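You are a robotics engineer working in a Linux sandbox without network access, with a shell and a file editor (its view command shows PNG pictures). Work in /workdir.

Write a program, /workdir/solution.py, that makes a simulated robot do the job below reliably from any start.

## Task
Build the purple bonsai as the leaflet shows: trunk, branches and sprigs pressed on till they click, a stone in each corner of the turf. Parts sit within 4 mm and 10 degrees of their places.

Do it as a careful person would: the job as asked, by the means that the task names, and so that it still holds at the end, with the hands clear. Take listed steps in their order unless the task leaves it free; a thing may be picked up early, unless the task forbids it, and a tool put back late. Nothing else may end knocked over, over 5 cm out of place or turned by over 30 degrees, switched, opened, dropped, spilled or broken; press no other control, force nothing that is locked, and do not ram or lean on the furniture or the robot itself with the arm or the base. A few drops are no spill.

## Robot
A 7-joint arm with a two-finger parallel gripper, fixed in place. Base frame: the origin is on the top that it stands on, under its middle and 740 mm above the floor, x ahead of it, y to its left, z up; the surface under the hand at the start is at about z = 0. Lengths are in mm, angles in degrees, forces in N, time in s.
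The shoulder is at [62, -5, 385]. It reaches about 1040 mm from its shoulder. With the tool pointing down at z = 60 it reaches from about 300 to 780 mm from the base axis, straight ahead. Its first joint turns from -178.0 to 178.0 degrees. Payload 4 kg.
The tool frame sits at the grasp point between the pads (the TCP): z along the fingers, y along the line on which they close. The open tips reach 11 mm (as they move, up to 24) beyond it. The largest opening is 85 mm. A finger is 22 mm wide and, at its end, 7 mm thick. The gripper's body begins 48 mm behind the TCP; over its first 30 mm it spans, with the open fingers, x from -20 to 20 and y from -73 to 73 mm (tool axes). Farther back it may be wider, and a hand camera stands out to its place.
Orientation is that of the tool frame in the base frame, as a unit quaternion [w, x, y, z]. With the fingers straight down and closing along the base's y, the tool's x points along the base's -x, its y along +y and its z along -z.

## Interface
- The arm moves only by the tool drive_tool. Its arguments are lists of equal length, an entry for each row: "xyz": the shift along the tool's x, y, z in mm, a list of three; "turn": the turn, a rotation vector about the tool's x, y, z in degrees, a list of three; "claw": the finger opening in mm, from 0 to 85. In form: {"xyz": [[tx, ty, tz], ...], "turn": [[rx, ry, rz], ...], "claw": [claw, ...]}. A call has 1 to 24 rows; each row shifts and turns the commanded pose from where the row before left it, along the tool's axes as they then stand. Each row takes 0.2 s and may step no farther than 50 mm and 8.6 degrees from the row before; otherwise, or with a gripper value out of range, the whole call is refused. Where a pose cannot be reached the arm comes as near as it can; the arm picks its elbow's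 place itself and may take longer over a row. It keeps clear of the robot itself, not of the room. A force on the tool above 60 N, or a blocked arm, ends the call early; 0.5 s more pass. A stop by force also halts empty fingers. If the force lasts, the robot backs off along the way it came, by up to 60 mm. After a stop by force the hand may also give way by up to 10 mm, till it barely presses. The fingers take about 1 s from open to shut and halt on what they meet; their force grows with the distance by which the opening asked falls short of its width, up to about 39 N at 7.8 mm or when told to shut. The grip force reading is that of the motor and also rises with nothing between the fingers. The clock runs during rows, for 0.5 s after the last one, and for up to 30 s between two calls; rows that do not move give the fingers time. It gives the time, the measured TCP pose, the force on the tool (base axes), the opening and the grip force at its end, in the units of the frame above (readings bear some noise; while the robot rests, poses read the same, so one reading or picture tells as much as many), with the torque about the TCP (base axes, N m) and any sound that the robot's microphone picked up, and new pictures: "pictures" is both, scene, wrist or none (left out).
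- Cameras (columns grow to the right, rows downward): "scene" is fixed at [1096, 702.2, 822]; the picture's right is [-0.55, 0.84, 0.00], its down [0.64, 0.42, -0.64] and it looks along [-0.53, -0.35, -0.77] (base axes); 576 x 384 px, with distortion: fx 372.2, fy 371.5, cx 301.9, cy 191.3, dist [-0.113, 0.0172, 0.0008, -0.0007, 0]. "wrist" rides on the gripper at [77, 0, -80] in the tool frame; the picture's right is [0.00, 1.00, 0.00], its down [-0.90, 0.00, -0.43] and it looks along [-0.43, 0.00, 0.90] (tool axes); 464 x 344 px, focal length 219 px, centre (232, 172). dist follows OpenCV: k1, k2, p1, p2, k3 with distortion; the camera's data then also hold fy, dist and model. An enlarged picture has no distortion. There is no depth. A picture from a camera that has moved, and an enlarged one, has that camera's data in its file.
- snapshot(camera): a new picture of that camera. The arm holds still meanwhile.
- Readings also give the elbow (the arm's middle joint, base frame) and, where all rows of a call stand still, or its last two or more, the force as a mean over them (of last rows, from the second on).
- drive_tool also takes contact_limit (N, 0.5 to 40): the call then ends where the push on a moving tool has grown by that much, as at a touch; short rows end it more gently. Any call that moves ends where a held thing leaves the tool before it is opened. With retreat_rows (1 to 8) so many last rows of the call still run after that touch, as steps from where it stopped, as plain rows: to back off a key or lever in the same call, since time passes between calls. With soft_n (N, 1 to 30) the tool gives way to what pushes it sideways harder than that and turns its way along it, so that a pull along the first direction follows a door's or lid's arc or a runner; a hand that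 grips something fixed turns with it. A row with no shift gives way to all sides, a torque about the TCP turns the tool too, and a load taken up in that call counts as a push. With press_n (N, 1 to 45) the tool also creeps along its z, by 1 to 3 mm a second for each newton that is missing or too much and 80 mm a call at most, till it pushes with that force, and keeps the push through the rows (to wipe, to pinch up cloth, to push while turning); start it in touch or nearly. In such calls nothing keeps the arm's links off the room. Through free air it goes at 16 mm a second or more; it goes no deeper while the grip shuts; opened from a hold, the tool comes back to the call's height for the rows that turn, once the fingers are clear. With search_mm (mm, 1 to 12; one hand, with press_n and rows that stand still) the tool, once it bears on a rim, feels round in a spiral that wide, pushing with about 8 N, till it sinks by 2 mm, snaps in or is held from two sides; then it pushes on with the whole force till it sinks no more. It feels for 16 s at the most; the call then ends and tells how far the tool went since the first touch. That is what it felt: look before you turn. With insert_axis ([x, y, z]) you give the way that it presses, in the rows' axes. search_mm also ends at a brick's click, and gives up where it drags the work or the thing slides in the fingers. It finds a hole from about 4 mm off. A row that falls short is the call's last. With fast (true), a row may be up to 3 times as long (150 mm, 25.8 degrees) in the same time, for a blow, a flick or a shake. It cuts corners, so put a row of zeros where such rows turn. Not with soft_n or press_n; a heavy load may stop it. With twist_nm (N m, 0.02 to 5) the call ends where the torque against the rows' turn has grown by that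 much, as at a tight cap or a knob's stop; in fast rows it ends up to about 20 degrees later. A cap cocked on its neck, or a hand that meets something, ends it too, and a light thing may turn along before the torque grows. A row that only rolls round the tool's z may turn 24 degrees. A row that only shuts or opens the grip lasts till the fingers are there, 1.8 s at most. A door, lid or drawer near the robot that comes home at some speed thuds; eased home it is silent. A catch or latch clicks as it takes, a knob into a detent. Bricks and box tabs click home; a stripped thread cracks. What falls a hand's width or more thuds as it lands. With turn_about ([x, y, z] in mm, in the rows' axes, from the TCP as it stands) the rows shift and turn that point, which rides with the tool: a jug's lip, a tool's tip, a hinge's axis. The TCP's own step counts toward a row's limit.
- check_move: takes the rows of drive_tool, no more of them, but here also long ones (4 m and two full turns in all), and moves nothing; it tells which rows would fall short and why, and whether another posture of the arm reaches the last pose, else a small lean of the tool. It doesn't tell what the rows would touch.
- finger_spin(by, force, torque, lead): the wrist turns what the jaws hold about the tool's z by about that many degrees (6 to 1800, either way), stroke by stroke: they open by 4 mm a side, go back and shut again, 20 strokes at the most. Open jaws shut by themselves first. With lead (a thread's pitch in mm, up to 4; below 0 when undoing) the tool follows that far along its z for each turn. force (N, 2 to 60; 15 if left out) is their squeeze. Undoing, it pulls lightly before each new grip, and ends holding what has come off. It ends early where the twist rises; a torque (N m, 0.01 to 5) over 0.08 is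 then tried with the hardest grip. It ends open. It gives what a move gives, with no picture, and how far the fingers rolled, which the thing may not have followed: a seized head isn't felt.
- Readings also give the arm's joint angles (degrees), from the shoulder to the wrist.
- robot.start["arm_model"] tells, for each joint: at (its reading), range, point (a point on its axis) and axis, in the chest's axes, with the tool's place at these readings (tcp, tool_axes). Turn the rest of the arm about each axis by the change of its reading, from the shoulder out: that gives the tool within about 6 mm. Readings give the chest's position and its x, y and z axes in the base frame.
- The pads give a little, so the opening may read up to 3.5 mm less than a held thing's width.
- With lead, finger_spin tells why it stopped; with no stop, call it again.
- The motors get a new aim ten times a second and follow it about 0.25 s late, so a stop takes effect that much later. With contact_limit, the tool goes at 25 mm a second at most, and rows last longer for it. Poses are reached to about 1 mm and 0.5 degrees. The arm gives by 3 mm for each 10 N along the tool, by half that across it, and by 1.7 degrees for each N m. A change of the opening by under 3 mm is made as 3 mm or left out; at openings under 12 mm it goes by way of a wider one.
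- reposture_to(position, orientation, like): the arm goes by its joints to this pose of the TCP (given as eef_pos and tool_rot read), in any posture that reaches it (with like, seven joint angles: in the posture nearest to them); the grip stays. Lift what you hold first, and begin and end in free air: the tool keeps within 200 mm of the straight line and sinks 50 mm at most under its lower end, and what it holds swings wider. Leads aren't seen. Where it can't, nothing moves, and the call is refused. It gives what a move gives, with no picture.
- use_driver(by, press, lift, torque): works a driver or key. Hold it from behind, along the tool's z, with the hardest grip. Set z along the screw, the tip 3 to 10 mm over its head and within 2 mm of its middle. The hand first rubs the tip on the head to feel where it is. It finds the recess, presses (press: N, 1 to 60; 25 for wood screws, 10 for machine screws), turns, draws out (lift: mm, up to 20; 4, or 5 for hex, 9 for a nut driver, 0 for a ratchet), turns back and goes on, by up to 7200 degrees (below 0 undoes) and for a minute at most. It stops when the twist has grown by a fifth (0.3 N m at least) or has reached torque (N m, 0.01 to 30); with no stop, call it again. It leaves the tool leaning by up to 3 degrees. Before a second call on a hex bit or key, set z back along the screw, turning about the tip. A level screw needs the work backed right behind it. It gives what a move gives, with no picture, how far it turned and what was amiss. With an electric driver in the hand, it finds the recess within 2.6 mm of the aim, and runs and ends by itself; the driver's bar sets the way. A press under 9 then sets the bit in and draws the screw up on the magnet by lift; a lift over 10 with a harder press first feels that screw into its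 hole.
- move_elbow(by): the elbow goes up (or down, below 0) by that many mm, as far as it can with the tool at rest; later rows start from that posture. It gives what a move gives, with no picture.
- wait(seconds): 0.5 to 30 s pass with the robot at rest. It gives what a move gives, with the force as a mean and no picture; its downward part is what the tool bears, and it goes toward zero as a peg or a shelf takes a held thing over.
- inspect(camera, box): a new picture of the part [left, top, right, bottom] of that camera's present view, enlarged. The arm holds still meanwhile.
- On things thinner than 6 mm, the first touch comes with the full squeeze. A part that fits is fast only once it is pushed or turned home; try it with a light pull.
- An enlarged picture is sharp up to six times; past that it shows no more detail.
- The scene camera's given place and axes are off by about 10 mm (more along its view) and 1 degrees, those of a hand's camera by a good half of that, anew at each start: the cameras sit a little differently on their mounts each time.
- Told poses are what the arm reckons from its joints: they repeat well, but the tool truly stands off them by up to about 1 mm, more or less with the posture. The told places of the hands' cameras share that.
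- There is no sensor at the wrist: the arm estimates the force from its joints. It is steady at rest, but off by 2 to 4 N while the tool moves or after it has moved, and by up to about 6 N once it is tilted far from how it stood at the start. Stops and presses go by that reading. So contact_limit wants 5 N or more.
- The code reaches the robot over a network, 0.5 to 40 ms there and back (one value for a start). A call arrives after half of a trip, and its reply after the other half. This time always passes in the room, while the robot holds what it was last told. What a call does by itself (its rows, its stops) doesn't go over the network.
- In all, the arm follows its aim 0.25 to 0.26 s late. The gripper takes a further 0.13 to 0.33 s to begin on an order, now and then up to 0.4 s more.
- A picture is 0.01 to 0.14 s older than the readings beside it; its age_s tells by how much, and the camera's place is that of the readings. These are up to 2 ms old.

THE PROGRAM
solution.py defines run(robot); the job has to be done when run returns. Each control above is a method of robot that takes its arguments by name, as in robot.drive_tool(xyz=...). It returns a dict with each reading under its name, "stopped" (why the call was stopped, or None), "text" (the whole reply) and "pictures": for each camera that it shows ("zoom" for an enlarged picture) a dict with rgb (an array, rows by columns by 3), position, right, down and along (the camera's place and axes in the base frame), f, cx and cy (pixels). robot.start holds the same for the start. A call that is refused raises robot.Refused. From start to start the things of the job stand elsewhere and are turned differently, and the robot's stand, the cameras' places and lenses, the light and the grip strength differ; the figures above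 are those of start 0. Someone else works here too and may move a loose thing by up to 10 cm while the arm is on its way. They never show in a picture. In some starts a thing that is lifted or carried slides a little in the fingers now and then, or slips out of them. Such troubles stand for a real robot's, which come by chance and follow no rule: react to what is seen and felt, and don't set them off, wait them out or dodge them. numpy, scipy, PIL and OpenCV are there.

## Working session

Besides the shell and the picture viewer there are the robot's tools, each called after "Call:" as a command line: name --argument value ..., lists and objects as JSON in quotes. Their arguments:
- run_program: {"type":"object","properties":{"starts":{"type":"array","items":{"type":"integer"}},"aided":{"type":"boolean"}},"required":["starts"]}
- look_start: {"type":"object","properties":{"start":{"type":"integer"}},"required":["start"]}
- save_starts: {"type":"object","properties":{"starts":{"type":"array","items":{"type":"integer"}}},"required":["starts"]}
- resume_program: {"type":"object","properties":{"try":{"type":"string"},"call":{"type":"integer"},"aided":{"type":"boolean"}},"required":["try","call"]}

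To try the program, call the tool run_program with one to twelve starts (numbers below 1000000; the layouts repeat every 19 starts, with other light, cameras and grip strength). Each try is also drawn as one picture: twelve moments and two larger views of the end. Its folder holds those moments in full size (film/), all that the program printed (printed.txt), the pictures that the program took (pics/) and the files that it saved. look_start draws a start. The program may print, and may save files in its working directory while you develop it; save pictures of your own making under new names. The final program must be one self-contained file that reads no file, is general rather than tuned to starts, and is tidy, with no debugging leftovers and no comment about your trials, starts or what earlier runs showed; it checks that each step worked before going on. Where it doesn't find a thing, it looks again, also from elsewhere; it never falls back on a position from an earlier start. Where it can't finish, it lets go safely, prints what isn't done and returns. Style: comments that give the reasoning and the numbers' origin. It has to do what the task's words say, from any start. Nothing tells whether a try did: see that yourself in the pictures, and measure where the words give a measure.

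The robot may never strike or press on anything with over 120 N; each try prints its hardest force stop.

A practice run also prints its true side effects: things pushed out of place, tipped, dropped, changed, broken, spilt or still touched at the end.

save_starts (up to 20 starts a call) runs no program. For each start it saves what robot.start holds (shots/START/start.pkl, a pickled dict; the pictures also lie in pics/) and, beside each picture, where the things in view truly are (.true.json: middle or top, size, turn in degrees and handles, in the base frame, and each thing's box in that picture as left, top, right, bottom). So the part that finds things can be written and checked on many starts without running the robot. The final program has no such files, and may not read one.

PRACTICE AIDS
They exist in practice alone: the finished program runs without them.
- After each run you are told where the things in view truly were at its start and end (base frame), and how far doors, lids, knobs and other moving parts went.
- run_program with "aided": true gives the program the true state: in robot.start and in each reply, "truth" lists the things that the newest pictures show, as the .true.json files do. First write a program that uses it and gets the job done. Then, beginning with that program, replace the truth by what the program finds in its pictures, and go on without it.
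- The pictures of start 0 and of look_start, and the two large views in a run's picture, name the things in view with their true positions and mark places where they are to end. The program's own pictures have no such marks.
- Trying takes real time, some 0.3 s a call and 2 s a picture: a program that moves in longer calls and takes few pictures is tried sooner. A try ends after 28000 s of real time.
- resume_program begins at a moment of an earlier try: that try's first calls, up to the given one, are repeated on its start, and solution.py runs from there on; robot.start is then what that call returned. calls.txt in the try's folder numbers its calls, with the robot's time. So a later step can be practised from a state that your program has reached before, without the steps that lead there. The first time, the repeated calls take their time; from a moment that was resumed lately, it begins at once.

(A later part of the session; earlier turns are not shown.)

```bash
cd /workdir && cat src/85_hold.py
```

```text
# ---------------------------------------------------------------- taking, holding and laying down

EASE = 5  # how much wider than a part the fingers open to leave it


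class Step:
    """One part's place on the planter or on its mate, and how far the peg or pin there goes into it."""

    def __init__(self, name, kind, place, depth=0.0, mate=None):
        self.name, self.kind, self.place, self.depth, self.mate = name, kind, place, depth, mate
        self.measured = None  # where the part is seen to sit: the pegs leave it about 3 degrees of play
        self.fast = kind is STONE  # whether it needs no more pressing
        # The ways to leave it there: a sprig is round, and the rim may keep the fingers from setting a stone quite down.
        self.ways = level_poses([0, 0, 0], 15 if kind is SPRIG else 360)
        if kind is STONE:
            self.ways = pose(np.outer(np.arange(9), UP))

    @property
    def seat(self):
        """The part's pose in the planter's frame."""
        if self.measured is not None:
            return self.measured
        return self.place if self.mate is None else self.mate.seat @ self.place


def leaflet_steps():
    """In the leaflet's order. Within one of its pictures the lower pins come first, while the hand has room there."""
    trunk = Step("trunk", TRUNK, TRUNK_SEAT, 17.4)
    branches = {colour: Step(BRANCHES[colour].name, BRANCHES[colour], pose(top, rot(azimuth * UP)), PEG_LENGTH, trunk)
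                for colour, (top, azimuth) in STUBS.items()}
    steps = [*(Step(f"stone {k + 1}", STONE, place) for k, place in enumerate(STONE_PLACES)), trunk, *branches.values()]
    for mates in ((trunk, branches["blue"]), [branches["red"]], [branches["yellow"]]):
        sprigs = [Step(f"sprig {k + 1} on the {mate.name}", SPRIG, pose(pin), PIN_LENGTH, mate)
                  for mate in mates for k, pin in enumerate(mate.kind.pins)]
        steps += sorted(sprigs, key=lambda step: step.seat[2, 3])
    return steps


class Handler(Bench):
    def rate(self, poses, grips, obstacles, spare, least=1.2, way=UP):
        """Costs and postures (poses x grips) of the hand at a part that stands at one of these poses."""
        tools = np.reshape(poses, (-1, 1, 4, 4)) @ grips["tool"]
        widths = np.broadcast_to(grips["width"], tools.shape[:2])
        cost, q = rate_grips(self.kin, obstacles, tools.reshape(-1, 4, 4), widths.ravel(), spare, self.arm.joints, least, way)
        return cost.reshape(tools.shape[:2]), q.reshape(*tools.shape[:2], 7)

    def seat_costs(self, step, without):
        """For each firm grip, the cost of putting the part in its place with it."""
        grips, stone = step.kind.grips, step.kind is STONE
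        seat = self.planter.pose @ step.seat @ (step.ways[-1] if stone else np.eye(4))
        cost = self.rate(seat, grips, self.obstacles(without), EASE)[0][0]
        if step.kind is SPRIG:  # grips that differ only by a turn about the stem serve alike
            family = np.unique(grips["tool"][:, 2].round(2) + 0.0, axis=0, return_inverse=True)[1].ravel()
            cost = np.array([cost[family == k].min() for k in range(family.max() + 1)])[family]
        return cost + grips["cost"]

    def way_out(self, part):
        """The direction in which to lift a part: straight up, unless something overhangs it."""
        ways, obstacles = np.vstack([UP, *(heading(np.arange(0, 360, 45.0), e) for e in (60, 35))]), self.obstacles(part)
        room = np.min([obstacles.load_gap(shifted(part.pose, far * ways), part.kind.balls) for far in (12, 25, LIFT)], 0)
        return UP if part.on_peg else ways[np.argmin(short_of(room, 4) - ways[:, 2])]

    def pick_costs(self, part, grips):
        """Grips like those that have failed on the part cost more."""
        cost, q = self.rate(part.pose, grips, self.obstacles(part), part.kind.spare, 0 if part.kind is STONE else 1.2, self.way_out(part))
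        cost[0] += 12 * part.on_peg * ~on_axis(grips["tool"])  # pinched far from its socket, it tends to jam on the peg
        for tool in part.tried:
            cost[0] += 4 * (norm(grips["tool"][:, :3, 3] - tool[:3, 3]) < 12) * (angle_between(grips["tool"][:, :3, 1], tool[:3, 1]) < 20)
        return cost[0], q[0]

    def spread_out(self, kind, rests, costs, obstacles, count=5):
        """These ways for a part to lie, turned every way on the places of the bare table that have the most room
        round them and are in easy reach, and their costs."""
        places = apply(self.table, block(np.arange(-540, 541, 20), np.arange(100, 500, 20), [0]))
        room = cKDTree(obstacles.balls[obstacles.balls[:, 2] < 250, :2]).query(places[:, :2])[0]
        merit = np.minimum(room, 130) - 0.3 * np.maximum(np.abs(norm(places[:, :2] - self.kin.shoulder[:2]) - 560) - 120, 0)
        merit[obstacles.block_gap((places + 12 * UP)[:, None]) < 10] = -np.inf
        spots = np.array(distinct(pose(places[np.argsort(-merit)]), count, 55, 0))
        rests = level_poses(spots[:, :3, 3], 30)[:, None] @ rests
        costs, rests = np.broadcast_to(costs, rests.shape[:2]).ravel(), rests.reshape(-1, 4, 4)
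        free = obstacles.load_gap(shifted(rests, 9 * UP), kind.balls) > 6
        return rests[free], costs[free]

    def locate(self, part):
        """Looks at a part from two sides, or more if its outline is not clear, and farther round if it is not there."""
        DEV["tag"] = "locate"  # DEV
        kind, views, new = part.kind, [], None
        for elevations in ((88, 70, 55, 42), (88, 70, 55, 42), (55, 42, 30), (70, 55, 42)):
            self.vantage(part.middle, 230, views, elevations, steep=kind is STONE and not views)
            views.append(self.arm.look(part.middle, kind.reach + 55))
            if len(views) > 1:
                found = [p for p in self.take_stock(views, part.middle, kind.reach + 40, {SPRIG, STONE, kind}) if p.kind is kind]
                new = min(found, key=lambda p: norm(p.middle - part.middle), default=None) or self.confirm(part, views)
                if new is not None:
                    fit([new], new.views, (5, 3, 2, 1.2, 0.8, 0.6))
                    log("located match %.2f" % new.match, new.seen); note_truth(new)  # DEV
                    if new.match > 0.45 and new.seen > 15:
                        break
                elif len(views) > 2:
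                    break
        if new is None:
            self.loose = [other for other in self.loose if other is not part]
            self.search(part.middle, kind.reach + 115)
            raise Trouble(f"the {kind.name} is not where it was")
        new.tried = part.tried if norm(new.middle - part.middle) < 6 else []
        new.failures = part.failures
        return new

    def confirm(self, part, views):
        """The finders expect things to lie on something level. One that sits askew on the tree is only fitted anew."""
        part.views = self.screened(views, pot=False)
        fit([part], part.views, (6, 4, 3, 2, 1.2, 0.8))
        if part.match > 0.4 and part.seen > 15 or part.kind is SPRIG and presence(part, part.views) > 0.5:
            self.loose += [] if part in self.loose else [part]
            return part

    def search(self, middle, radius):
        DEV["tag"] = "search"  # DEV
        self.take_stock(self.look_round(middle, 350, radius + 15, 3), middle, radius, ALL_KINDS)

    def plan_detour(self, part, seat_cost):
        """The ways to take a part and lay it down so that it can be taken better: grips, costs, postures,
        and the rests with their onward costs."""
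        kind, obstacles = part.kind, self.obstacles(part)
        # A sprig is round, so once it is held it counts as pinched along its y.
        finals = some_best(np.where((kind is not SPRIG) | (np.abs(kind.grips["tool"][:, 1, 1]) > 0.99), seat_cost, np.inf), 80)
        grips = {key: np.concatenate([kind.grips[key], column]) for key, column in loose_grips(self.kin, obstacles, part).items()}
        cost, q = self.pick_costs(part, grips)
        cost += grips["cost"]
        picks = some_best(cost, 60)
        if not len(picks) or not len(finals):
            raise Trouble(f"the {kind.name} is out of reach")
        grips, cost, q = subset(grips, picks), cost[picks], q[picks]
        held = dict(grips, tool=pose(axes=axis_turns(UP, (kind is SPRIG) * (90 - azimuth_of(grips["tool"][:, :3, 1])))) @ grips["tool"])
        for spots in (6, 35):
            # A shaky rest is hardly worth a try once the part has had to be taken up again.
            rests, risk = self.spread_out(kind, kind.rests[0], kind.rests[1] * 5.0 * part.failures, obstacles, spots)
            total = self.rate(rests, held, obstacles, EASE)[0] + cost
            useful = some_best(total.min(1) + risk, 300)
            rests, total = rests[useful], total[useful]
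            lying = pose(rests[:, :3, 3], frame_zy(rests[:, :3, 2], np.cross(UP, rests[:, :3, 2]))) if kind is SPRIG else rests
            onward = (self.rate(lying, subset(kind.grips, finals), obstacles, kind.spare)[0] + seat_cost[finals]).min(1)
            # A poor rest may still lead to a better one, the more likely the nearer it is.
            onward = np.minimum(onward, 20 + norm(rests[:, :3, 3] - self.kin.shoulder) / 100) + risk[useful]
            total = (total + onward[:, None]).min(0, initial=np.inf)
            if total.min() < 16:
                break
        DEV["held"] = held  # DEV
        return grips, total, q, rests, onward

    def choose(self, step):
        """The loose part that is easiest to bring to this step's place, and what each grip costs there."""
        kind = step.kind
        parts = [part for part in self.loose if part.kind is kind]
        if not parts:
            self.stale = True
            raise Trouble(f"no {kind.name} is to be found")
        parts = [part for part in parts if self.in_planter(part.middle) and part.failures < 3][:1] or parts  # those are in the way
        seat_cost = self.seat_costs(step, parts[0] if len(parts) == 1 else None)
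        costs = [self.pick_costs(part, kind.grips)[0] for part in parts]
        ranks = [min((cost + seat_cost).min(), cost.min() + 20, 60) + 4 * part.failures for cost, part in zip(costs, parts)]
        log("ranks", np.array(ranks))  # DEV
        return parts[np.argmin(ranks)], seat_cost

    def fetch(self, step):
        """Takes a part for this step, if need be by way of laying it down otherwise. Returns when it is held ready."""
        kind = step.kind
        for _ in range(4):
            part, seat_cost = self.choose(step)
            part = self.locate(part)
            part.failures += 1  # this counts against it for as long as it is not in its place
            cost, q = self.pick_costs(part, kind.grips)
            log("pick", np.isfinite(cost).sum(), "seat", np.isfinite(seat_cost).sum(), "both", np.isfinite(cost + seat_cost).sum(), "best %.1f" % (cost + seat_cost).min())  # DEV
            direct = cost + seat_cost
            if direct.min() > 9:
                grips, detour, detour_q, rests, onward = self.plan_detour(part, seat_cost)
                log("detour %.1f" % detour.min(initial=99), len(detour), len(rests))  # DEV
                if detour.min(initial=np.inf) + 3 < direct.min():
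                    self.pick(part, grips, detour, detour_q)
                    self.lay_down(rests, onward)
                    continue
            return self.pick(part, kind.grips, direct, q)
        raise Trouble(f"the {kind.name} does not come to lie in a useful way")

    def grasp(self, part, grips, cost, q):
        """Shuts the fingers on a loose part with the cheapest grip that the arm can get to."""
        arm, kind = self.arm, part.kind
        for k in np.argsort(cost)[:8]:
            if np.isfinite(cost[k]):
                arm.grip(grips["width"][k] + kind.spare)
                if self.travel(q[k], part.pose @ grips["tool"][k] @ pose([0, 0, -BACK_OFF]), self.obstacles()):
                    break
        else:
            raise Trouble(f"the {kind.name} is out of reach")
        grip, width = grips["tool"][k], grips["width"][k]
        part.tried = part.tried + [grip]
        log("grip", k, "cost %.1f" % cost[k], "width", width, "z in part", grip[:3, 2], "at", grip[:3, 3], "z", (part.pose @ grip)[:3, 2])  # DEV
        DEV["tag"] = "before"  # DEV
        view = self.screened([arm.look(part.middle, kind.reach + 12)], pot=part.middle[2] < TURF)
        before = part.pose  # DEV
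        if presence(part, view) < 0.3:
            raise Trouble(f"the {kind.name} has been moved")
        fit([part], part.views + view, (5, 3, 2, 1.2, 0.8, 0.6))
        log("sharpened %.1f %.1f" % gap(before, part.pose), "match %.2f" % part.match, part.seen); note_truth(part)  # DEV
        at = part.pose @ grip
        at = shifted(at, max(2.0 - apply(at, hand_corners(width))[:, 2].min(), 0) * UP)
        arm.glide(at @ pose([0, 0, -38]), 15)
        if not arm.line(at, 5, contact_limit=7) or gap(arm.tool, at)[0] < 2.5:
            arm.grip(0)
            arm.rest()
            # The pads read up to 3.5 mm under a part's width, limbs are knotty, a crown gives and a stone may turn.
            if max(width - (14 if kind in (SPRIG, STONE) else 7), 3) < arm.opening < width + 7:
                self.loose.remove(part)
                self.held = Part(kind, inv(arm.tool) @ part.pose, hold_play(kind))
                self.held.held, self.held.width, self.held.failures = True, self.width_held(kind), part.failures
                return
        arm.grip(width + kind.spare)
        arm.line(arm.aim @ pose([0, 0, -BACK_OFF]), 12)
        raise Trouble(f"the fingers did not get round the {kind.name}")

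    def width_held(self, kind):
        """In steps of 3 mm, so that the few shapes of the hand can be kept. A crown springs back to 42 mm."""
        return max(3 * np.ceil(self.arm.opening / 3), 42 * (kind is SPRIG and self.arm.opening > 20))

    def pick(self, part, grips, cost, q):
        arm = self.arm
        self.grasp(part, grips, cost, q)
        at = arm.aim
        if part.on_peg and not on_axis(inv(self.held.pose)):  # rocked about its socket, it does not jam and take the board along
            for heights in np.arange(0, 16, 0.4).reshape(2, -1):
                arm.drive([nudged(at, np.r_[h * UP, 2.5 * heading(110 * h)], apply(part.pose, [0, 0, 6])) for h in heights])
        if arm.line(shifted(at, LIFT * self.way_out(part)), 5, contact_limit=25) and self.holding():
            arm.line(at, 3, contact_limit=8)
            self.loose.append(part)
            self.let_go()
            raise Trouble(f"the {part.kind.name} does not come free")
        self.measure_held()

    def holding(self):
        """Fingers that are told to shut end at 0 if nothing is between them."""
        self.arm.rest()
        return self.held is not None and self.arm.opening > 2.5

    def measure_held(self):
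        """Finds out how the part sits in the fingers now."""
        arm, held = self.arm, self.held
        if not self.holding():
            raise Trouble(f"the {held.kind.name} has slipped out of the fingers")
        DEV["tag"] = "held"  # DEV
        view = arm.look(apply(arm.tool, held.middle), held.kind.reach + 12)
        before = held.pose  # DEV
        found = find_in_hand(held, view, arm.opening)
        held.width = self.width_held(held.kind)
        log("in hand", (held.pose - before)[:3, 3], rotvec(held.pose[:3, :3] @ before[:3, :3].T), "match %.2f" % held.match, held.seen); note_truth(held, arm.tool)  # DEV
        if not found:
            raise Trouble(f"the {held.kind.name} is not to be made out in the fingers")

    def bring(self, goals, extra=0.0, watched=False):
        """Carries the held part over the best of these goals, and returns that. If it is to be watched there, the
        robot had better not stand in the scene camera's way."""
        held, obstacles = self.held, self.obstacles()
        tools = goals @ inv(held.pose)
        cost, q = rate_grips(self.kin, obstacles, tools, np.full(len(tools), held.width), EASE, self.arm.joints, -2)
        cost += extra
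        if watched:
            sight = Obstacles(obstacles.blocks[:1], chain_balls([(*goals[0, :3, 3], 0), (*self.arm.scene.pose[:3, 3], 0)], 10))
            cost += 4 * np.minimum(short_of(np.minimum(sight.hand_gap(tools, held.width), sight.arm_gap(self.kin, np.nan_to_num(q))), 12), 1)
        log("bring", np.sort(cost)[:4], np.argmin(cost))  # DEV
        for k in np.argsort(cost)[:6]:
            if np.isfinite(cost[k]) and self.travel(q[k], shifted(tools[k], LIFT * UP), obstacles):
                return goals[k]
        raise Trouble(f"no way to carry the {held.kind.name} there")

    def let_go(self):
        arm = self.arm
        arm.grip((self.held.width if self.held.kind is SPRIG else arm.opening) + EASE)
        self.held = None
        arm.line(arm.aim @ pose([0, 0, -BACK_OFF]), 10)

    def lay_down(self, rests=(), onward=()):
        """Lays the held part down in one of these poses. Failing that, it is set down as it hangs in the fingers."""
        arm, held, kind = self.arm, self.held, self.held.kind
        hanging = pose(axes=arm.tool[:3, :3] @ held.pose[:3, :3])
        balls = placed_balls(hanging, kind.balls)
        hanging = shifted(hanging, -np.r_[apply(hanging, kind.middle)[:2], np.min(balls[:, 2] - balls[:, 3])])
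        anyhow, risk = self.spread_out(kind, np.array([hanging, *kind.rests[0]]), np.r_[6, 3 * kind.rests[1]], self.obstacles())
        rest = self.bring(np.array([*rests, *anyhow]), np.r_[onward, 40 + risk])
        at = rest @ inv(held.pose)
        for _ in range(3):  # the force reading jumps as the arm sets off, and may stop it in mid air
            if not arm.line(shifted(at, -2 * UP), 3, contact_limit=6) or (arm.tool - at)[2, 3] < 3 or not self.holding():
                break
        if not self.holding():
            raise Trouble(f"the {kind.name} has slipped out of the fingers")
        log("laid down at", (arm.tool - at)[:3, 3], rest[:3, 3], rest[:3, 2], "tilt %.0f" % angle_between(rest[:3, 2], UP))  # DEV
        self.loose.append(Part(kind, arm.tool @ held.pose))
        self.loose[-1].failures = held.failures
        self.let_go()

    def recover(self):
        """After a mishap: lays down what is still held, or looks for what has dropped."""
        if self.holding():
            self.lay_down()
        elif self.held is not None:
            fallen, self.held = apply(self.arm.tool, self.held.middle), None
            self.arm.grip(30)
            self.search(fallen * [1, 1, 0] + 25 * UP, 200)


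def on_axis(tools):
    """Whether grips (in the part's frame) pinch it over its socket, where a press does not tilt it."""
    return norm(apply(tools, [0, 0, 15])[..., :2]) < 22


def subset(grips, rows):
    return {key: column[rows] for key, column in grips.items()}


def some_best(cost, count):
    """Indices of finite costs: the best, and an even spread of the rest for variety."""
    order = np.argsort(cost)[:np.isfinite(cost).sum()]
    rest = order[count // 2:]
    return np.r_[order[:count // 2], rest[::max(2 * len(rest) // count, 1)]].astype(int)
```

```bash
cd /workdir && cat src/90_job.py
```

```text
# ---------------------------------------------------------------- building

FAULTS = (Trouble, ValueError, IndexError)  # the latter two come from fits that find nothing to go by
PATIENCE = 30  # how many mishaps are put right before the job is given up
# Where to try a part that bears on its peg's end: along the hand camera's line of sight, in which it judges
# worst, and across it. A pin finds its socket from about 1.4 mm off.
HOPS = [(0, 0), (2, 0), (-2, 0), (0, 1.8), (0, -1.8), (4, 0), (-4, 0)]


class Job(Handler):
    mishaps = 0

    def line_up(self, step, place):
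        """Brings the held part 8 mm over its peg and measures both: the hand camera sees finely across its line of
        sight, the scene camera makes up for the rest. Returns the tool pose at which the part is home."""
        arm, held, height = self.arm, self.held, step.depth + 8
        arm.glide(shifted(self.planter.pose @ place @ inv(held.pose), height * UP), 8)
        DEV["tag"] = "lineup"  # DEV
        radius = {SPRIG: 30, STONE: 70}.get(step.kind, 60)
        views = [arm.look(apply(self.planter.pose @ place, [0, 0, height]), radius, camera) for camera in ("wrist", "scene")]
        before = held.pose  # DEV
        save("lineup%d" % views[0].number, dict(held=held.pose, pivot=held.pivot, planter=self.planter.pose, place=place, step=step.name, built=[(s.name, s.measured) for s in self.built], opening=arm.opening, truth=DEV.get("truth")))  # DEV
        target = self.measure_mates(place, views, radius)
        log("line up: held", (held.pose - before)[:3, 3], rotvec(held.pose[:3, :3] @ before[:3, :3].T), "match %.2f" % held.match, held.seen_in, "target", ((target.pose - self.planter.pose) @ place)[:3, 3], "match %.2f" % target.match, target.seen_in, "pic", views[0].number); note_truth(held, arm.tool)  # DEV
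        return (target.pose if target.match > 0.3 else self.planter.pose) @ place @ inv(held.pose)

    def measure_mates(self, place, views, radius):
        """Fits the held part and the tree: first as a whole, then only round the place, as each joint has some play."""
        held, scene = self.held, views[1]
        target = self.assembly((2, 2, 0.7, 0.2, 0.2, 0.7), place[:3, 3])
        fit([target], [view.behind([held]) for view in views[:1]], (5, 3, 2, 1.2))
        registered = scene.behind([held])
        registered.play = 2 * SCENE_PLAY
        fit([Body(target.shape, target.pose)], [registered], (6, 4, 2.5, 1.5, 1))
        scene.pose, scene.play = registered.fitted, SCENE_PLAY / 2
        target.play, target.focus = 0.6 * target.play, radius
        held.play = hold_play(held.kind)
        fit([held, target], views, (6, 5, 4, 3, 2, 1.2, 0.8, 0.6))
        return target

    def push(self, force):
        """Pushes straight down."""
        arm = self.arm
        arm.drive([arm.aim] * 4, press_n=force, insert_axis=(-arm.aim[2, :3]).tolist())

    def enter(self, step, home):
        """Lowers the held part over its peg, and tells whether it has gone on. While it bears on the peg's end, it is
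        lifted and tried a little aside: feeling round would drag the planter or tip the part in the fingers."""
        arm = self.arm
        ahead = unit((apply(home, self.held.pose[:3, 3]) - apply(home, arm.mount[:3, 3])) * [1, 1, 0])
        heights = np.r_[step.depth + np.arange(2, -4, -1), np.arange(step.depth - 5, -6, -2)]
        for along, across in HOPS:
            at = shifted(home, along * ahead + across * np.cross(UP, ahead))
            arm.aim = arm.tool
            arm.glide(shifted(at, (step.depth + 3.5) * UP), 3)
            arm.drive([shifted(at, height * UP) for height in heights], contact_limit=6)
            log("touch at", (arm.tool - home)[:3, 3])  # DEV
            if (arm.tool - home)[2, 3] > step.depth / 3 and self.held is not None and arm.opening > 2.5:
                self.push(7)  # it may only have met the socket's chamfer
                log("pushed to", (arm.tool - home)[:3, 3])  # DEV
            if not self.holding():
                raise Trouble(f"the {step.kind.name} has slipped out of the fingers")
            if (arm.tool - home)[2, 3] < step.depth / 2:
                return (arm.tool - home)[2, 3] > -4  # what sinks past its place has missed
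            arm.drive([shifted(arm.aim, 5 * UP)] * 2)
        return False

    def press(self, forces, clicks, travel):
        """Presses harder and harder till a new click is heard, or till the fingers have gone so far that they
        must be sliding, and takes the load off again."""
        arm, floor = self.arm, self.arm.tool[2, 3] - travel
        for force in forces:
            if arm.clicks == clicks and arm.tool[2, 3] > floor:
                self.push(force)
                log("pressed", force, "%.1f" % (arm.tool[2, 3] - floor - travel))  # DEV
        arm.ease()

    def pin_shows(self, step):
        """A sprig that has slid down beside its pin leaves the green bare."""
        DEV["tag"] = "pin"  # DEV
        pin = apply(self.planter.pose @ step.seat, np.outer((5, 7, 9), UP))
        shown = [self.arm.look(pin[1], 30, camera).probe("green", pin, 2.5).mean() for camera in ("wrist", "scene")]
        log("pin shows", shown)  # DEV
        return max(shown) > 0.2

    def put(self, step):
        """Carries the held part to its place, leaves it there and, if the grip allows, presses it home."""
        arm, held = self.arm, self.held
        self.watch_planter()
        for _ in range(2):  # a part that has slid in the fingers on the way wants another pose of the hand
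            before = held.pose
            goal = self.bring(self.planter.pose @ step.seat @ step.ways, 2 * step.ways[:, 2, 3], step.kind is not STONE)
            self.measure_held()
            if np.all(np.less(gap(before, held.pose), (4, 6))):
                break
        clicks, place = arm.clicks, inv(self.planter.pose) @ goal
        for _ in range(3):
            home = self.line_up(step, place)
            if step.kind is STONE:
                arm.aim = arm.tool
                arm.line(shifted(home, -0.8 * UP), 2, contact_limit=10)  # let go in the air, it spins
                log("stone left at", (arm.tool - home)[:3, 3], place[2, 3] - TURF)  # DEV
                break
            entered = self.enter(step, home)
            if entered and on_axis(inv(held.pose)):
                self.press((9, 13, 17, 22, 28), clicks, 3.5)
            step.fast = arm.clicks > clicks
            if step.fast or entered and not (step.kind is SPRIG and self.pin_shows(step)):
                break
            arm.line(shifted(arm.aim, (home[2, 3] + step.depth + 14 - arm.aim[2, 3]) * UP), 4)
            self.measure_held()
        else:
            arm.line(shifted(arm.aim, 20 * UP), 8)
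            raise Trouble(f"the {step.name} does not go on")
        self.built.append(step)
        self.let_go()

    def press_from_above(self, step):
        """The pads slide on a smooth part from about 20 N on. Fingertips that stand on it need no friction."""
        arm, presses, clicks = self.arm, step.kind.presses, self.arm.clicks
        width, obstacles = presses["width"][0], self.obstacles()
        opening = width + 8 * (width > 0)
        tools = shifted(self.planter.pose @ step.seat @ presses["tool"], 5 * UP)
        cost, q = rate_grips(self.kin, obstacles, tools, np.full(len(tools), opening), 0, arm.joints, 0)
        cost += presses["cost"]
        log("presses", np.sort(cost)[:4], np.argmin(cost))  # DEV
        arm.grip(opening)
        for k in np.argsort(cost)[:6]:
            if np.isfinite(cost[k]) and self.travel(q[k], tools[k] @ pose([0, 0, -BACK_OFF]), obstacles):
                break
        else:
            raise Trouble(f"the {step.name} cannot be reached from above")
        arm.glide(tools[k] @ pose([0, 0, -15]), 12)
        arm.line(tools[k], 3, contact_limit=10)
        arm.grip(0)
        self.press((8, 14, 20, 27, 35, 45), clicks, 12)
        step.fast = arm.clicks > clicks
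        arm.grip(opening)
        arm.line(tools[k], 4)
        arm.line(tools[k] @ pose([0, 0, -BACK_OFF]), 12)

    def check(self, step):
        """Measures a part against the planter: a stone to see that it is in its place, a trunk or a branch because
        its turn matters for the parts that go on it. What is not there counts as loose again."""
        DEV["tag"] = "after"  # DEV
        kind, views = step.kind, []
        middle = apply(self.planter.pose @ step.seat, kind.middle)
        for count in range(4):
            self.vantage(middle, 250, views, (88, 70, 55) if kind is not SPRIG else (55, 42, 30), steep=kind is STONE and not views)
            views.append(self.arm.look(middle, kind.reach + 55))
            if count:
                part = Part(kind, self.planter.pose @ step.seat, (3, 3, 0.3, 0.5, 0.5, 8) if kind is STONE else (0.6, 0.6, 0.6, 0.7, 0.7, 2))
                self.built.remove(step)
                part.pivot, base = np.zeros(3), self.assembly((2, 2, 0.3, 0.05, 0.05, 1))
                self.built.append(step)
                fit([part, base], views, (6, 4, 3, 2, 1.2, 0.8, 0.6))
                seen = inv(base.pose) @ part.pose
                log("check", (seen - step.seat)[:3, 3], rotvec(seen[:3, :3] @ step.seat[:3, :3].T), "match %.2f %.2f" % (part.match, base.match), "base", (base.pose - self.planter.pose)[:3, 3]); note_truth(part)  # DEV
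                if base.match < 0.3:
                    self.follow_planter(views)
                elif part.match > 0.35:
                    break
        # Of the 4 mm and 10 degrees that are allowed, a little is kept for the error of measuring.
        if part.match > 0.2 and np.all(np.less(gap(seen, step.seat), (3.2, 6.5))):
            step.measured = step.seat if kind is STONE else seen
        elif kind is STONE or not step.fast:
            self.built.remove(step)
            self.loose.append(part)
            raise Trouble(f"the {step.name} is not in its place")

    def review(self):
        """Looks over the whole tree: a falling part may have moved a stone, or the hand may have brushed a sprig off."""
        DEV["tag"] = "review"  # DEV
        views = self.look_round(apply(self.planter.pose, [0, 0, 200]), 330, 170, 3, (55, 42, 30))
        self.follow_planter(views)
        for step, part in list(zip(self.built, self.tree())):
            if step.kind is SPRIG:
                log("review", step.name, "%.2f" % presence(part, views))  # DEV
            if step.kind is STONE or step.kind is SPRIG and presence(part, views) < 0.3:
                self.attempt(self.check, step, tries=1)

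    def fit_on(self, step):
        """Does what is left to do of a step."""
        if step not in self.built:
            if self.stale or len(self.loose) + len(self.built) < min(self.counted, PART_COUNT):
                self.survey()
            self.fetch(step)
            dump(self, "held%d" % len(self.built))  # DEV
            self.put(step)
        if not step.fast:
            dump(self, "set%d" % len(self.built))  # DEV
            self.press_from_above(step)
        if step.kind is not SPRIG or not step.fast:
            self.check(step)
        if not step.fast:
            raise Trouble(f"the {step.name} does not click")

    def attempt(self, action, *arguments, tries=6):
        """Tries an action till it works, putting right what goes wrong in between."""
        for _ in range(tries):
            try:
                self.recover()
                return action(*arguments)
            except FAULTS as trouble:
                log("TROUBLE", trouble); isinstance(trouble, Trouble) or log(traceback.format_exc())  # DEV
                self.surveyed and dump(self, "trouble%d" % self.mishaps)  # DEV
                self.mishaps += 1
                if self.mishaps >= PATIENCE:
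                    raise

    def left(self, steps):
        return [step for step in steps if not (step in self.built and step.fast)]

    def build(self, steps):
        """A step that will not work is tried again in the next round, when the table is clearer."""
        if RESUME: self.attempt = lambda *a, f=self.attempt, **k: delattr(self, "attempt")  # DEV
        self.attempt(lambda: self.survey(self.calibrate()), tries=3)
        if not self.counted:
            raise Trouble("the parts are not to be found")
        dump(self, "bench")  # DEV
        for _ in range(3):
            for step in self.left(steps):
                if steps.index(step) > STOP: return  # DEV
                if steps.index(step) in SKIP: continue  # DEV
                if step.mate is None or not self.left([step.mate]):
                    log("=====", step.name)  # DEV
                    self.attempt(self.fit_on, step)
                    dump(self, "done%d" % steps.index(step))  # DEV
            self.attempt(self.review, tries=2)
            if SKIP: return  # DEV
            if not self.left(steps):
                return

    def leave(self):
        """Empties the hand and takes it well away from the tree."""
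        try:
            if self.holding():
                self.lay_down()
            self.held = None
            self.vantage(apply(self.planter.pose, [0, 0, 150]), 400)
        except FAULTS:
            if self.holding():  # set it down right here
                self.arm.line(shifted(self.arm.aim, -self.arm.aim[2, 3] * UP), contact_limit=5)
                self.let_go()


def run(robot):
    DEV["robot"] = robot; DEV["start"] = robot.start  # DEV
    if RESUME: robot = Resumed(robot)  # DEV
    steps, job = leaflet_steps(), Job(robot)
    if RESUME: job = load(robot.real, RESUME, steps)  # DEV
    HOOK(job, steps)  # DEV
    try:
        job.build(steps)
    except FAULTS as trouble:
        print("Stopped:", trouble)
    except Exception as e: print(repr(e)); log(traceback.format_exc())  # DEV
    save("views", DEV["views"])  # DEV
    if job.surveyed:
        job.leave()
    left = [step.name for step in job.left(steps)]
    print(len(left), "left,", job.mishaps, "mishaps"); return  # DEV
    print("Not done: " + ", ".join(left) if left else "The bonsai is built.")
```

```bash
cd /workdir && cat src/40_parts.py src/39_limbs.py | cut -c1-220
```

```text
PIN_LENGTH, PEG_LENGTH = 11.5, 13.0
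ALL_ROUND = np.arange(0, 360, 15.0)


def drum_balls(x, y, low, high, radius):
    """Balls (x, y, z, radius) that fill an upright cylinder, for collision checks."""
    r = min(radius, (high - low) / 2, max(0.42 * radius, 4.0))
    levels = np.linspace(low + r, high - r, int((high - low - 2 * r) / r) + 2)
    count = int(np.ceil(2 * np.pi * (radius - r) / r)) if radius - r > 2 else 0
    if count == 0:
        return np.array([[x, y, z, radius] for z in np.clip(levels, low + radius / 2, high - radius / 2)])
    middles = np.vstack([ring([x, y, z], radius - r, count) for z in levels] + [[x, y, low + r], [x, y, high - r]])
    return np.column_stack([middles, np.full(len(middles), r)])


def chain_balls(chain, spacing=4.0):
    chain = np.asarray(chain, float)
    along = np.r_[0, np.cumsum(norm(np.diff(chain[:, :3], axis=0)))]
    at = np.linspace(0, along[-1], int(along[-1] / spacing) + 2)
    return np.column_stack([np.interp(at, along, column) for column in chain.T])


def loop_balls(corners, radius, spacing):
    return chain_balls([(*corner, radius) for corner in (*corners, corners[0])], spacing)


def placed_balls(T, balls):
    return np.column_stack([apply(T, balls[:, :3]), balls[:, 3]])


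def grips_on(middle, axis, width, cost, depths=(6, 13)):
    """Ways to pinch a cylinder: the closing line turned round its axis, the fingers leant about that line (at 0
    they point against the axis), their tips so deep past the middle. A slanting pad reaches deeper with its corner,
    so its tip may stay short. Rows of (tool pose, width, cost)."""
    axis = unit(axis)
    first = frame_zy(-axis, EY if abs(axis[1]) < 0.9 else EX)
    grips = []
    for lean in np.arange(-120, 121, 15.0):  # no hand gets at a part's place from below
        across, along = abs(np.sin(np.radians(lean))), abs(np.cos(np.radians(lean)))
        for depth in depths:
            least = depth == min(depths)
            depth -= 9 * along * least * (across > 0.6)
            grips += [(pose(middle, rot(axis * turn) @ first @ rot([0, lean, 0])) @ pose([0, 0, depth - tip_depth(width)]),
                       width, cost + 0.4 * least) for turn in ALL_ROUND]
    return grips


def presses_on(top, width, turns, leans):
    """Ways to set the fingertips' lowest edge on a level face, with what stands on it (so wide) between them."""
    return [(pose(top, rot(turn * UP) @ rot(180 * EX) @ rot(lean * EY)) @ pose([11 * np.sign(lean), 0, -tip_depth(width)]),
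             width, abs(lean) / 15) for turn in turns for lean in leans]


def columns(rows):
    return dict(zip(("tool", "width", "cost"), map(np.array, zip(*rows))))


class Kind:
    """A sort of part: its look, its bulk, and how to hold it. The `firm` grips serve to put it in its place, the
    `presses` to push it home from above. The `holds` (x, y, z, radius) are where it can be pinched anyhow, to lay
    it down another way."""

    def __init__(self, name, shape, balls, firm=(), holds=(), presses=(), spare=12, pins=(), core=None, collars=()):
        self.name, self.shape, self.balls, self.spare, self.pins = name, shape, np.vstack(balls), spare, pins
        self.firm, self.presses, self.holds = columns(firm), columns(presses), np.array(holds, float)
        self.core, self.collars = core, dict(collars)
        self.middle = (self.balls[:, :3].min(0) + self.balls[:, :3].max(0)) / 2
        self.reach = np.max(norm(self.balls[:, :3] - self.middle) + self.balls[:, 3])

    @cached_property
    def grips(self):
        return self.pinches(*self.firm.values())

    def pinches(self, tools, widths, costs):
        """Those grips that really pinch the part, and whose hand clears it when coming in `spare` mm wider."""
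        # Limbs are bent and knotty: the pads meet whatever stands out most between them.
        x, y, z = apply(inv(tools), self.balls[:, :3]).transpose(2, 0, 1)
        tip = tip_depth(widths)[:, None]
        aside = np.hypot(np.maximum(np.abs(x) - 11, 0), np.maximum(np.abs(z - tip + 19) - 19, 0))
        between_pads = (aside < self.balls[:, 3]) & (np.abs(y) < widths[:, None] / 2 + 8)
        bulge = np.sqrt(np.maximum(self.balls[:, 3] ** 2 - aside ** 2, 0))
        high, low = np.where(between_pads, y + bulge, -99).max(1), np.where(between_pads, y - bulge, 99).min(1)
        knotty = high - low - widths
        tools = tools @ pose(np.outer((high + low) / 2 * (knotty > 1), EY))
        free = knotty < (9 if self is STONE else 6)
        widths = widths + 3 * np.ceil(np.maximum(knotty - 1, 0) / 3)
        for width in np.unique(widths[free]):
            rows = free & (widths == width)
            gaps = [gap_to_balls(tools[rows], width, self.balls, slice(2, None), most=5) + 1]
            gaps += [gap_to_balls(tools[rows] @ pose([0, 0, -back]), width + self.spare, self.balls, most=5)
                     for back in (0, 15, 30, 50)]
            free[rows] = np.min(gaps, 0) > 2.5
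        return dict(tool=tools[free], width=widths[free], cost=(costs + 0.2 * np.maximum(knotty, 0))[free])

    @cached_property
    def rests(self):
        """The poses in which it lies on a level top at z = 0, its middle over the origin, and which of them are shaky.
        They are the faces of its hull that have the centre of mass inside. A sprig lies on its crown's side."""
        if self is STONE:
            return np.eye(4)[None], np.zeros(1, bool)
        if self is SPRIG:
            return pose([-30, 0, 21.5], rot(90 * EY) @ axis_turns(UP, np.array([0, 35, 145, 180, 215, 325]))), np.zeros(6, bool)
        corners = np.vstack([corners for _, corners in self.shape.pieces(np.array([1e4, 0, 0]))])
        centre = np.average(self.balls[:, :3], 0, self.balls[:, 3] ** 2)
        faces_down = []
        for plane in ConvexHull(corners).equations:
            T = pose(axes=frame_zy(-plane[:3], unit([0.31, 0.83, 0.47])).T)
            points = apply(T, corners - centre)
            feet = points[points[:, 2] < points[:, 2].min() + 0.5, :2]
            inside = -ConvexHull(feet, qhull_options="QJ").equations[:, 2].max() if len(feet) > 3 else 0
            if inside > 3 and -points[:, 2].min() < 42:
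                faces_down.append((inside, shifted(T, np.r_[-apply(T, self.middle)[:2], -apply(T, corners)[:, 2].min()])))
        rests = []
        for inside, T in sorted(faces_down, key=lambda face: -face[0]):
            if all(angle_between(T[2, :3], other[2, :3]) > 20 for other, _ in rests):
                rests.append((T, inside < 7))  # on less it may roll off the socket's round edge
        return tuple(map(np.array, zip(*rests)))


def twig_solids(x, y, z):
    """A twig's end: a black cup with its top at z, and the green pin on it."""
    return [("green", drum(x, y, z, z + PIN_LENGTH, 2.35, count=16)), ("black", drum(x, y, z - 7.8, z, 4.35, 5.75, 16))]


def twig_balls(x, y, z):
    return np.vstack([chain_balls([(x, y, z, 2.4), (x, y, z + PIN_LENGTH - 2, 2.4)], 3), [x, y, z - 3.5, 6]])


def limb_holds(limbs):
    return [(*ball[:3], round(ball[3])) for limb in limbs for ball in chain_balls(limb, 9)[1:] if ball[3] > 3]


def branch_kind(name, colour, limbs, pins):
    """Held by its socket, a branch takes the press straight along the peg."""
    solids = [(colour, drum(0, 0, 0, 10.2, 10.37)), ("black", drum(0, 0, 10.2, 25, 10.15))]
    balls = [drum_balls(0, 0, 0, 25, 10.3)] + [chain_balls(limb) for limb in limbs] + [twig_balls(*pin) for pin in pins]
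    holds = limb_holds(limbs) + [(0, 0, z, 10.5) for z in (6, 10, 14, 18)] + [(x, y, z - 3, 5.5) for x, y, z in pins]
    return Kind(name, Shape(solids + [s for pin in pins for s in twig_solids(*pin)], limbs), balls,
                grips_on([0, 0, 15], UP, 21, 0), holds, presses_on([0, 0, 25], 13, (0, 180), (-24, -12, 0, 12, 24)),
                pins=pins, collars={colour: (0, 0, 5)})


# The tops of the trunk's collars, with the heading of the branch that goes on each; and its own pin.
STUBS = {"red": ((-40, 0, 62), 180), "yellow": ((42, 0, 82), 0), "blue": ((-2, 42, 102), 90)}
TRUNK_TIP = (0, -12, 166)


def trunk_kind():
    """It is held by its upper stem, as the planter's rim leaves no room at its foot. Held by a collar, it can only
    be set on its peg: a push so far off the axis would jam it."""
    solids = [("black", drum(0, 0, 0, 39, 15.5))] + twig_solids(*TRUNK_TIP)
    balls = [drum_balls(0, 0, 0, 39, 15.5), twig_balls(*TRUNK_TIP)] + [chain_balls(limb) for limb in TRUNK_LIMBS]
    holds = limb_holds(TRUNK_LIMBS) + [(0, 0, z, 15.5) for z in (8, 16, 24, 32)] + [(*(TRUNK_TIP - 3 * UP), 5.5)]
    stem = np.array(TRUNK_LIMBS[0])
    firm = [grip for k in (7, 10, 11) for grip in grips_on(stem[k, :3], stem[k + 1, :3] - stem[k - 1, :3], round(2 * stem[k, 3]), 0)]
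    for colour, ((x, y, z), _) in STUBS.items():
        solids += [(colour, drum(x, y, z - 7.9, z, 10.45)), ("black", drum(x, y, z - 12.9, z - 7.9, 7.5, 10.05)),
                   ("hidden", block((x - 4.3, x + 4.3), (y - 4.3, y + 4.3), (z, z + PEG_LENGTH)))]  # mirrors its surroundings
        balls += [drum_balls(x, y, z - 10, z, 10.45), drum_balls(x, y, z, z + PEG_LENGTH, 5)]
        holds += 2 * [(x, y, z - 4, 10.5)] + [(x, y, z + 6, 4.5)]
        firm += grips_on([x, y, z - 4], UP, 21, 2.5, depths=(7, 12))
    return Kind("trunk", Shape(solids, TRUNK_LIMBS), balls, firm, holds, presses_on(TRUNK_TIP, 5, ALL_ROUND, (-15, 0, 15)),
                pins=[TRUNK_TIP], collars={colour: top - 4 * UP for colour, (top, _) in STUBS.items()})


CROWN = np.array([0, 0, 43.0])  # the middle of a sprig's crown, which is 42 mm thick and 36 mm long


def sprig_shape(squeeze=1.0):
    """The smooth stem is what can be measured; the ragged crown only hides it. A grip flattens both (along y)."""
    crown = np.vstack([ring([0, 0, z], radius, 16) for z, radius in ((21, 12), (28, 22), (43, 26), (58, 21), (65, 9))])
    return Shape([("lilac", drum(0, 0, 0, 24, 5.9) * [1, squeeze, 1]), ("hidden", crown)])


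def sprig_kind():
    # Only a stem that leans toward the hand camera is seen past the crown.
    firm = [(tool, width, cost + 2.0 * np.clip(1 + tool[2, 0] / 0.4, 0, 1) + 1.0 * (tool[2, 2] > 0.1))
            for tool, width, cost in grips_on(CROWN, UP, 42, 0, depths=(8, 14))]
    return Kind("sprig", sprig_shape(), [drum_balls(0, 0, 24, 60, 21.5), drum_balls(0, 0, 0, 26, 6)], firm,
                [(0, 0, 35, 21), (*CROWN, 21), (0, 0, 51, 21), (0, 0, 8, 6)], presses_on([0, 0, 60], 0, ALL_ROUND, (-40, -20, 0, 20, 40)), spare=14)


def stone_kind():
    balls = [[x, y, 10, 10] for x in (-7, 0, 7) for y in (-3.3, 3.3)]
    # From above, as tilted pads would roll it. Across, it is widest 14 mm up, so the fingertips may stay above its
    # middle and clear the rim in a corner of the turf. Along, it is widest in the middle and squirts out of such a grip.
    firm = [(pose([0, 0, 10], rot(turn * UP) @ rot(180 * EX) @ rot(lean * EY)) @ pose([0, 0, depth - abs(lean) / 15 - tip_depth(width)]),
             width, cost + abs(lean) / 30)
            for turns, width, depth, cost in (((0, 180), 27, 2, 0), ((0, 180), 27, -1, 4), ((90, 270), 35, 3.5, 1))
            for turn in turns for lean in (-30, -15, 0, 15, 30)]
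    return Kind("stone", Shape([("stone", STONE_CORNERS)]), [balls], firm, [(0, 0, 10, 13.5)], spare=9)
    return Kind("stone", Shape([("stone", STONE_CORNERS)]), [balls], firm, [(0, 0, 10, 13.5)], spare=9)


def rounded(a, b, radius, z):
    """The outline of a level rectangle with half sides a and b and round corners."""
    return np.vstack([[sx * (a - radius), sy * (b - radius), z] + radius * heading(np.arange(0, 91, 15.0) + 90 * quarter)
                      for quarter, (sx, sy) in enumerate([(1, 1), (-1, 1), (-1, -1), (1, -1)])])


# The planter's origin is the middle of its foot; its label faces -y, and the peg stands 10 mm left of the middle.
TURF, RIM = 56.0, 73.7
TRUNK_SEAT = pose([-10, 0, 64.6])
STONE_PLACES = [pose([x, y, TURF]) for x in (-74, 74) for y in (-34, 34)]


def planter_kind():
    lip = np.vstack([rounded(113, 68.1, 12.6, RIM), rounded(114.7, 69.8, 14.3, RIM - 1.7), rounded(114.7, 69.8, 14.3, 58.4)])
    pot = np.vstack([rounded(108, 63, 14, 58.4), rounded(100, 55, 14, 0)])
    shape = Shape([("white", lip), ("hidden", pot), ("grey", drum(-10, 0, 64.4, 64.6, 19.2))])
    walls = [loop_balls(rounded(110.4, 65.4, 10, RIM - 4.5), 4.6, 5), loop_balls(rounded(108.5, 63.5, 10, 60), 6.3, 8)]
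    return Kind("planter", shape, walls + [drum_balls(-10, 0, 52, 64.6, 19.2), drum_balls(-10, 0, 64, 82, 7.5)],
                core=block((-108, 108), (-63, 63), (0, TURF - 1)))


def board_kind(name, a, b, pegs, radius):
    """A board 14 mm thick with half sides a and b, and pegs 13 mm high. Its edges are faint, hence 2 mm more bulk."""
    core = block((-a, a), (-b, b), (0, BOARD_TOP))
    balls = [loop_balls(block((5 - a, a - 5), (5 - b, b - 5), [7])[[0, 1, 3, 2]], 7, 6)]
    balls += [[[x, y, z, radius] for z in (17, 23)] for x, y in pegs]
    return Kind(name, Shape([]), balls, pins=[(x, y, BOARD_TOP + 4) for x, y in pegs], core=core)


BOARD_TOP = 14.0
BOARDS = [board_kind("sprig board", 100, 135, block((-75, 0, 75), (-112.5, -37.5, 37.5, 112.5), [0])[:, :2], 4),
          board_kind("branch board", 115, 150, [(-76, 85), (65, 75), (30, -6), (-33, -121)], 8)]


PLANTER, STONE, TRUNK, SPRIG = planter_kind(), stone_kind(), trunk_kind(), sprig_kind()
BRANCHES = {
    "red": branch_kind("long branch", "red", LONG_LIMBS, [(100, 0, 44), (57, 34, 56), (52, -34, 62)]),
    "yellow": branch_kind("short branch", "yellow", SHORT_LIMBS, [(84, 0, 42), (40, -34, 54), (42, 34, 60)]),
    "blue": branch_kind("forked branch", "blue", FORKED_LIMBS, [(72, 0, 44), (26, 31, 58), (30, -31, 62)])}


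class Part(Body):
    def __init__(self, kind, at, play=(4, 4, 4, 6, 6, 6)):
        super().__init__(kind.shape, at, play, pivot=kind.middle)
        self.kind, self.views = kind, []
        self.tried, self.failures = [], 0  # the grips that have failed on it, and how often it has as a whole

    @property
    def on_peg(self):
        """Whether it stands upright on a board."""
        return self.kind is not STONE and self.pose[2, 2] > 0.99 and abs(self.pose[2, 3] - BOARD_TOP) < 5

    @property
    def middle(self):
        return apply(self.pose, self.kind.middle)

    @property
    def balls(self):
        return placed_balls(self.pose, self.kind.balls)


# ---------------------------------------------------------------- the parts
# All sizes were measured on the parts, by fitting these shapes to enlarged pictures from several sides; the places
# on the planter are those of the leaflet's view from above. A part's origin is the mouth of its socket, z is up.

# The limbs of the black parts, as chains of balls (x, y, z, radius).
TRUNK_LIMBS = [
    [(-3.4, -1.3, 41.5, 12.8), (-4.1, 2.3, 48.9, 12.3), (-3.1, 4.9, 56.5, 11.7), (-0.3, 5.3, 64.2, 11.1),
     (3, 3.3, 71.7, 10.4), (4.7, 0.2, 79.4, 9.6), (5.2, -2.8, 87.3, 9.1), (6.4, -5.1, 95.3, 8.9),
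     (4.5, -6.3, 103.1, 8.5), (2.3, -6.7, 111.8, 8.3), (1.3, -7.6, 120.5, 7.8), (-0.4, -8.1, 128.8, 7.4),
     (0, -9.4, 136.2, 6.4), (-0.3, -10.3, 143.8, 5), (-0.5, -11.2, 153.1, 4.4), (0.6, -12.8, 162.2, 3.9)],
    [(-2, 3, 59.7, 9.8), (6.8, 1.3, 59.8, 9.1), (15.5, 0, 60.1, 8.4), (24.1, -0.4, 61.6, 7.7),
     (32.7, -0.3, 63.8, 6.7), (40.9, 1.1, 67.3, 4.7), (48.7, 2.7, 71.5, 2.4)],
    [(0.1, 11, 63.1, 10.5), (2.1, 15.4, 69.1, 9.2), (2.5, 20.2, 75.1, 8.2), (0.8, 26, 80.2, 7.5),
     (-1.4, 32.7, 83.7, 7.1), (-2.3, 39, 88, 6.6), (-2.4, 45.3, 92.8, 6.1)],
    [(-5.5, -4.5, 41.4, 12.2), (-13.7, -2.5, 41.7, 10.7), (-21.8, -0.4, 41.9, 9.2), (-30.6, 0.8, 44.4, 7.5),
     (-38.6, 1.9, 48.7, 5.6)]]
LONG_LIMBS = [
    [(-5.4, -1.1, 21.3, 5.3), (1.6, -0.4, 26, 5.9), (9.1, -0.8, 30.5, 6.4), (17.7, -0.8, 33.8, 6.4),
     (26.6, 0, 35, 6.3), (34.7, -0.1, 36.3, 6.3), (43.3, -0.6, 35.1, 5.7), (51.9, -1.5, 33.4, 5.4),
     (59.7, -1.2, 30.9, 5.8), (68.2, -1.5, 28.9, 5.7), (77.8, -2.6, 28, 5.6), (87.4, -0.7, 27.3, 5.1),
     (95.2, -0.6, 29.8, 4.7), (101.2, 1.2, 34.3, 4.4)],
    [(41.3, 3.7, 34.3, 2.9), (45, 10.5, 35.7, 4), (49.9, 16.7, 37.7, 5), (53, 23.6, 40, 4.4),
     (55, 29.4, 44.1, 3.4), (58.2, 34.5, 49.3, 2.8)],
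    [(41.4, -2.3, 35.9, 4.2), (43.8, -9.4, 37.8, 4.3), (45.7, -17, 40.8, 4.3), (47.7, -23.3, 45.1, 3.5),
     (50.5, -29.9, 49.5, 3.2), (52.1, -35.7, 55.5, 3.4)]]
SHORT_LIMBS = [
    [(-0.2, -5, 24.5, 5.4), (6.1, -2.1, 28.6, 5.7), (13, -0.5, 32, 6), (21.1, -0.6, 33.4, 6.2),
     (30.5, -0.2, 32.2, 6.5), (39.7, -1, 31.4, 6.6), (47.5, -1.9, 28.7, 5.5), (56.1, -1.9, 27.7, 5),
     (64.4, -1.3, 24.7, 5), (73.5, -1, 23.9, 4.5), (80.3, -0.5, 27, 4.4), (85.1, 0.7, 33, 3.7)],
    [(33.2, -5.3, 32.6, 3.6), (33.8, -12.9, 35.2, 3.9), (34, -19.3, 38.7, 4.2), (37.4, -26.7, 42.7, 3.5),
     (40.2, -33, 48.7, 2.6)],
    [(32.5, 3.5, 32.4, 3.1), (33.1, 9.7, 35.9, 4.2), (36.2, 15.3, 39.2, 4.7), (38.5, 22.2, 43.3, 3.9),
     (40.6, 29.3, 47.8, 3.1), (42.8, 35.8, 53, 3.4)]]
FORKED_LIMBS = [
    [(-3.4, 3.7, 21.2, 6), (2.4, 0.8, 26.4, 6.4), (8.9, -0.6, 30.4, 6.6), (17.7, -1.7, 32.6, 6.4),
     (26.4, -1.3, 32.2, 5.9), (34.7, -2.1, 31.1, 5.9), (43.9, -2.3, 29.8, 5.4), (53.3, -2, 28.2, 4.9),
     (61.6, -0.7, 26.4, 4.4), (68.3, 1.2, 28.3, 4), (73, -1.5, 35.1, 3.5)],
    [(25.1, -10.5, 35.9, 4.2), (25.3, -15.8, 39, 4.8), (26.9, -22.9, 44.8, 4.1), (29.4, -29.4, 50, 3.6),
     (32, -34.3, 56.2, 3.3)],
    [(19.6, -3.3, 33.8, 5.2), (21.4, 4.8, 34.9, 4.3), (23.2, 12.6, 35.9, 3.7), (24.1, 19.7, 39.6, 3.5),
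     (25.5, 25.3, 45.7, 3.7), (27.7, 30.5, 52.9, 3.9)]]
# The stone's corners in tenths of a mm, fitted to its outlines from all sides. Its pointed end is at -x.
STONE_CORNERS = 0.1 * np.array([
    (61,-102,6), (-60,-99,11), (108,-68,12), (-107,67,14), (-103,-63,22), (148,86,51), (107,-117,52), (-145,82,55),
    (144,-82,55), (170,43,55), (-55,-130,56), (103,110,57), (-100,104,61), (-100,-103,61), (-162,0,67),
    (-176,-17,100), (-163,-50,100), (-140,79,100), (118,121,100), (153,92,100), (156,-95,100), (174,56,100),
    (177,-57,100), (182,-18,100), (-169,0,138), (0,131,140), (-165,-41,142), (168,-42,144), (-106,-114,146),
    (56,135,146), (-56,-135,147), (147,85,147), (107,118,148), (107,-117,148), (150,-88,150), (-57,90,176),
    (108,68,188), (-135,-24,190), (0,111,191), (61,101,192), (-110,-70,193), (110,-70,193), (-62,-103,196),
    (62,-103,196), (-73,0,214), (52,41,218), (53,-42,222), (-53,-42,223)])
```

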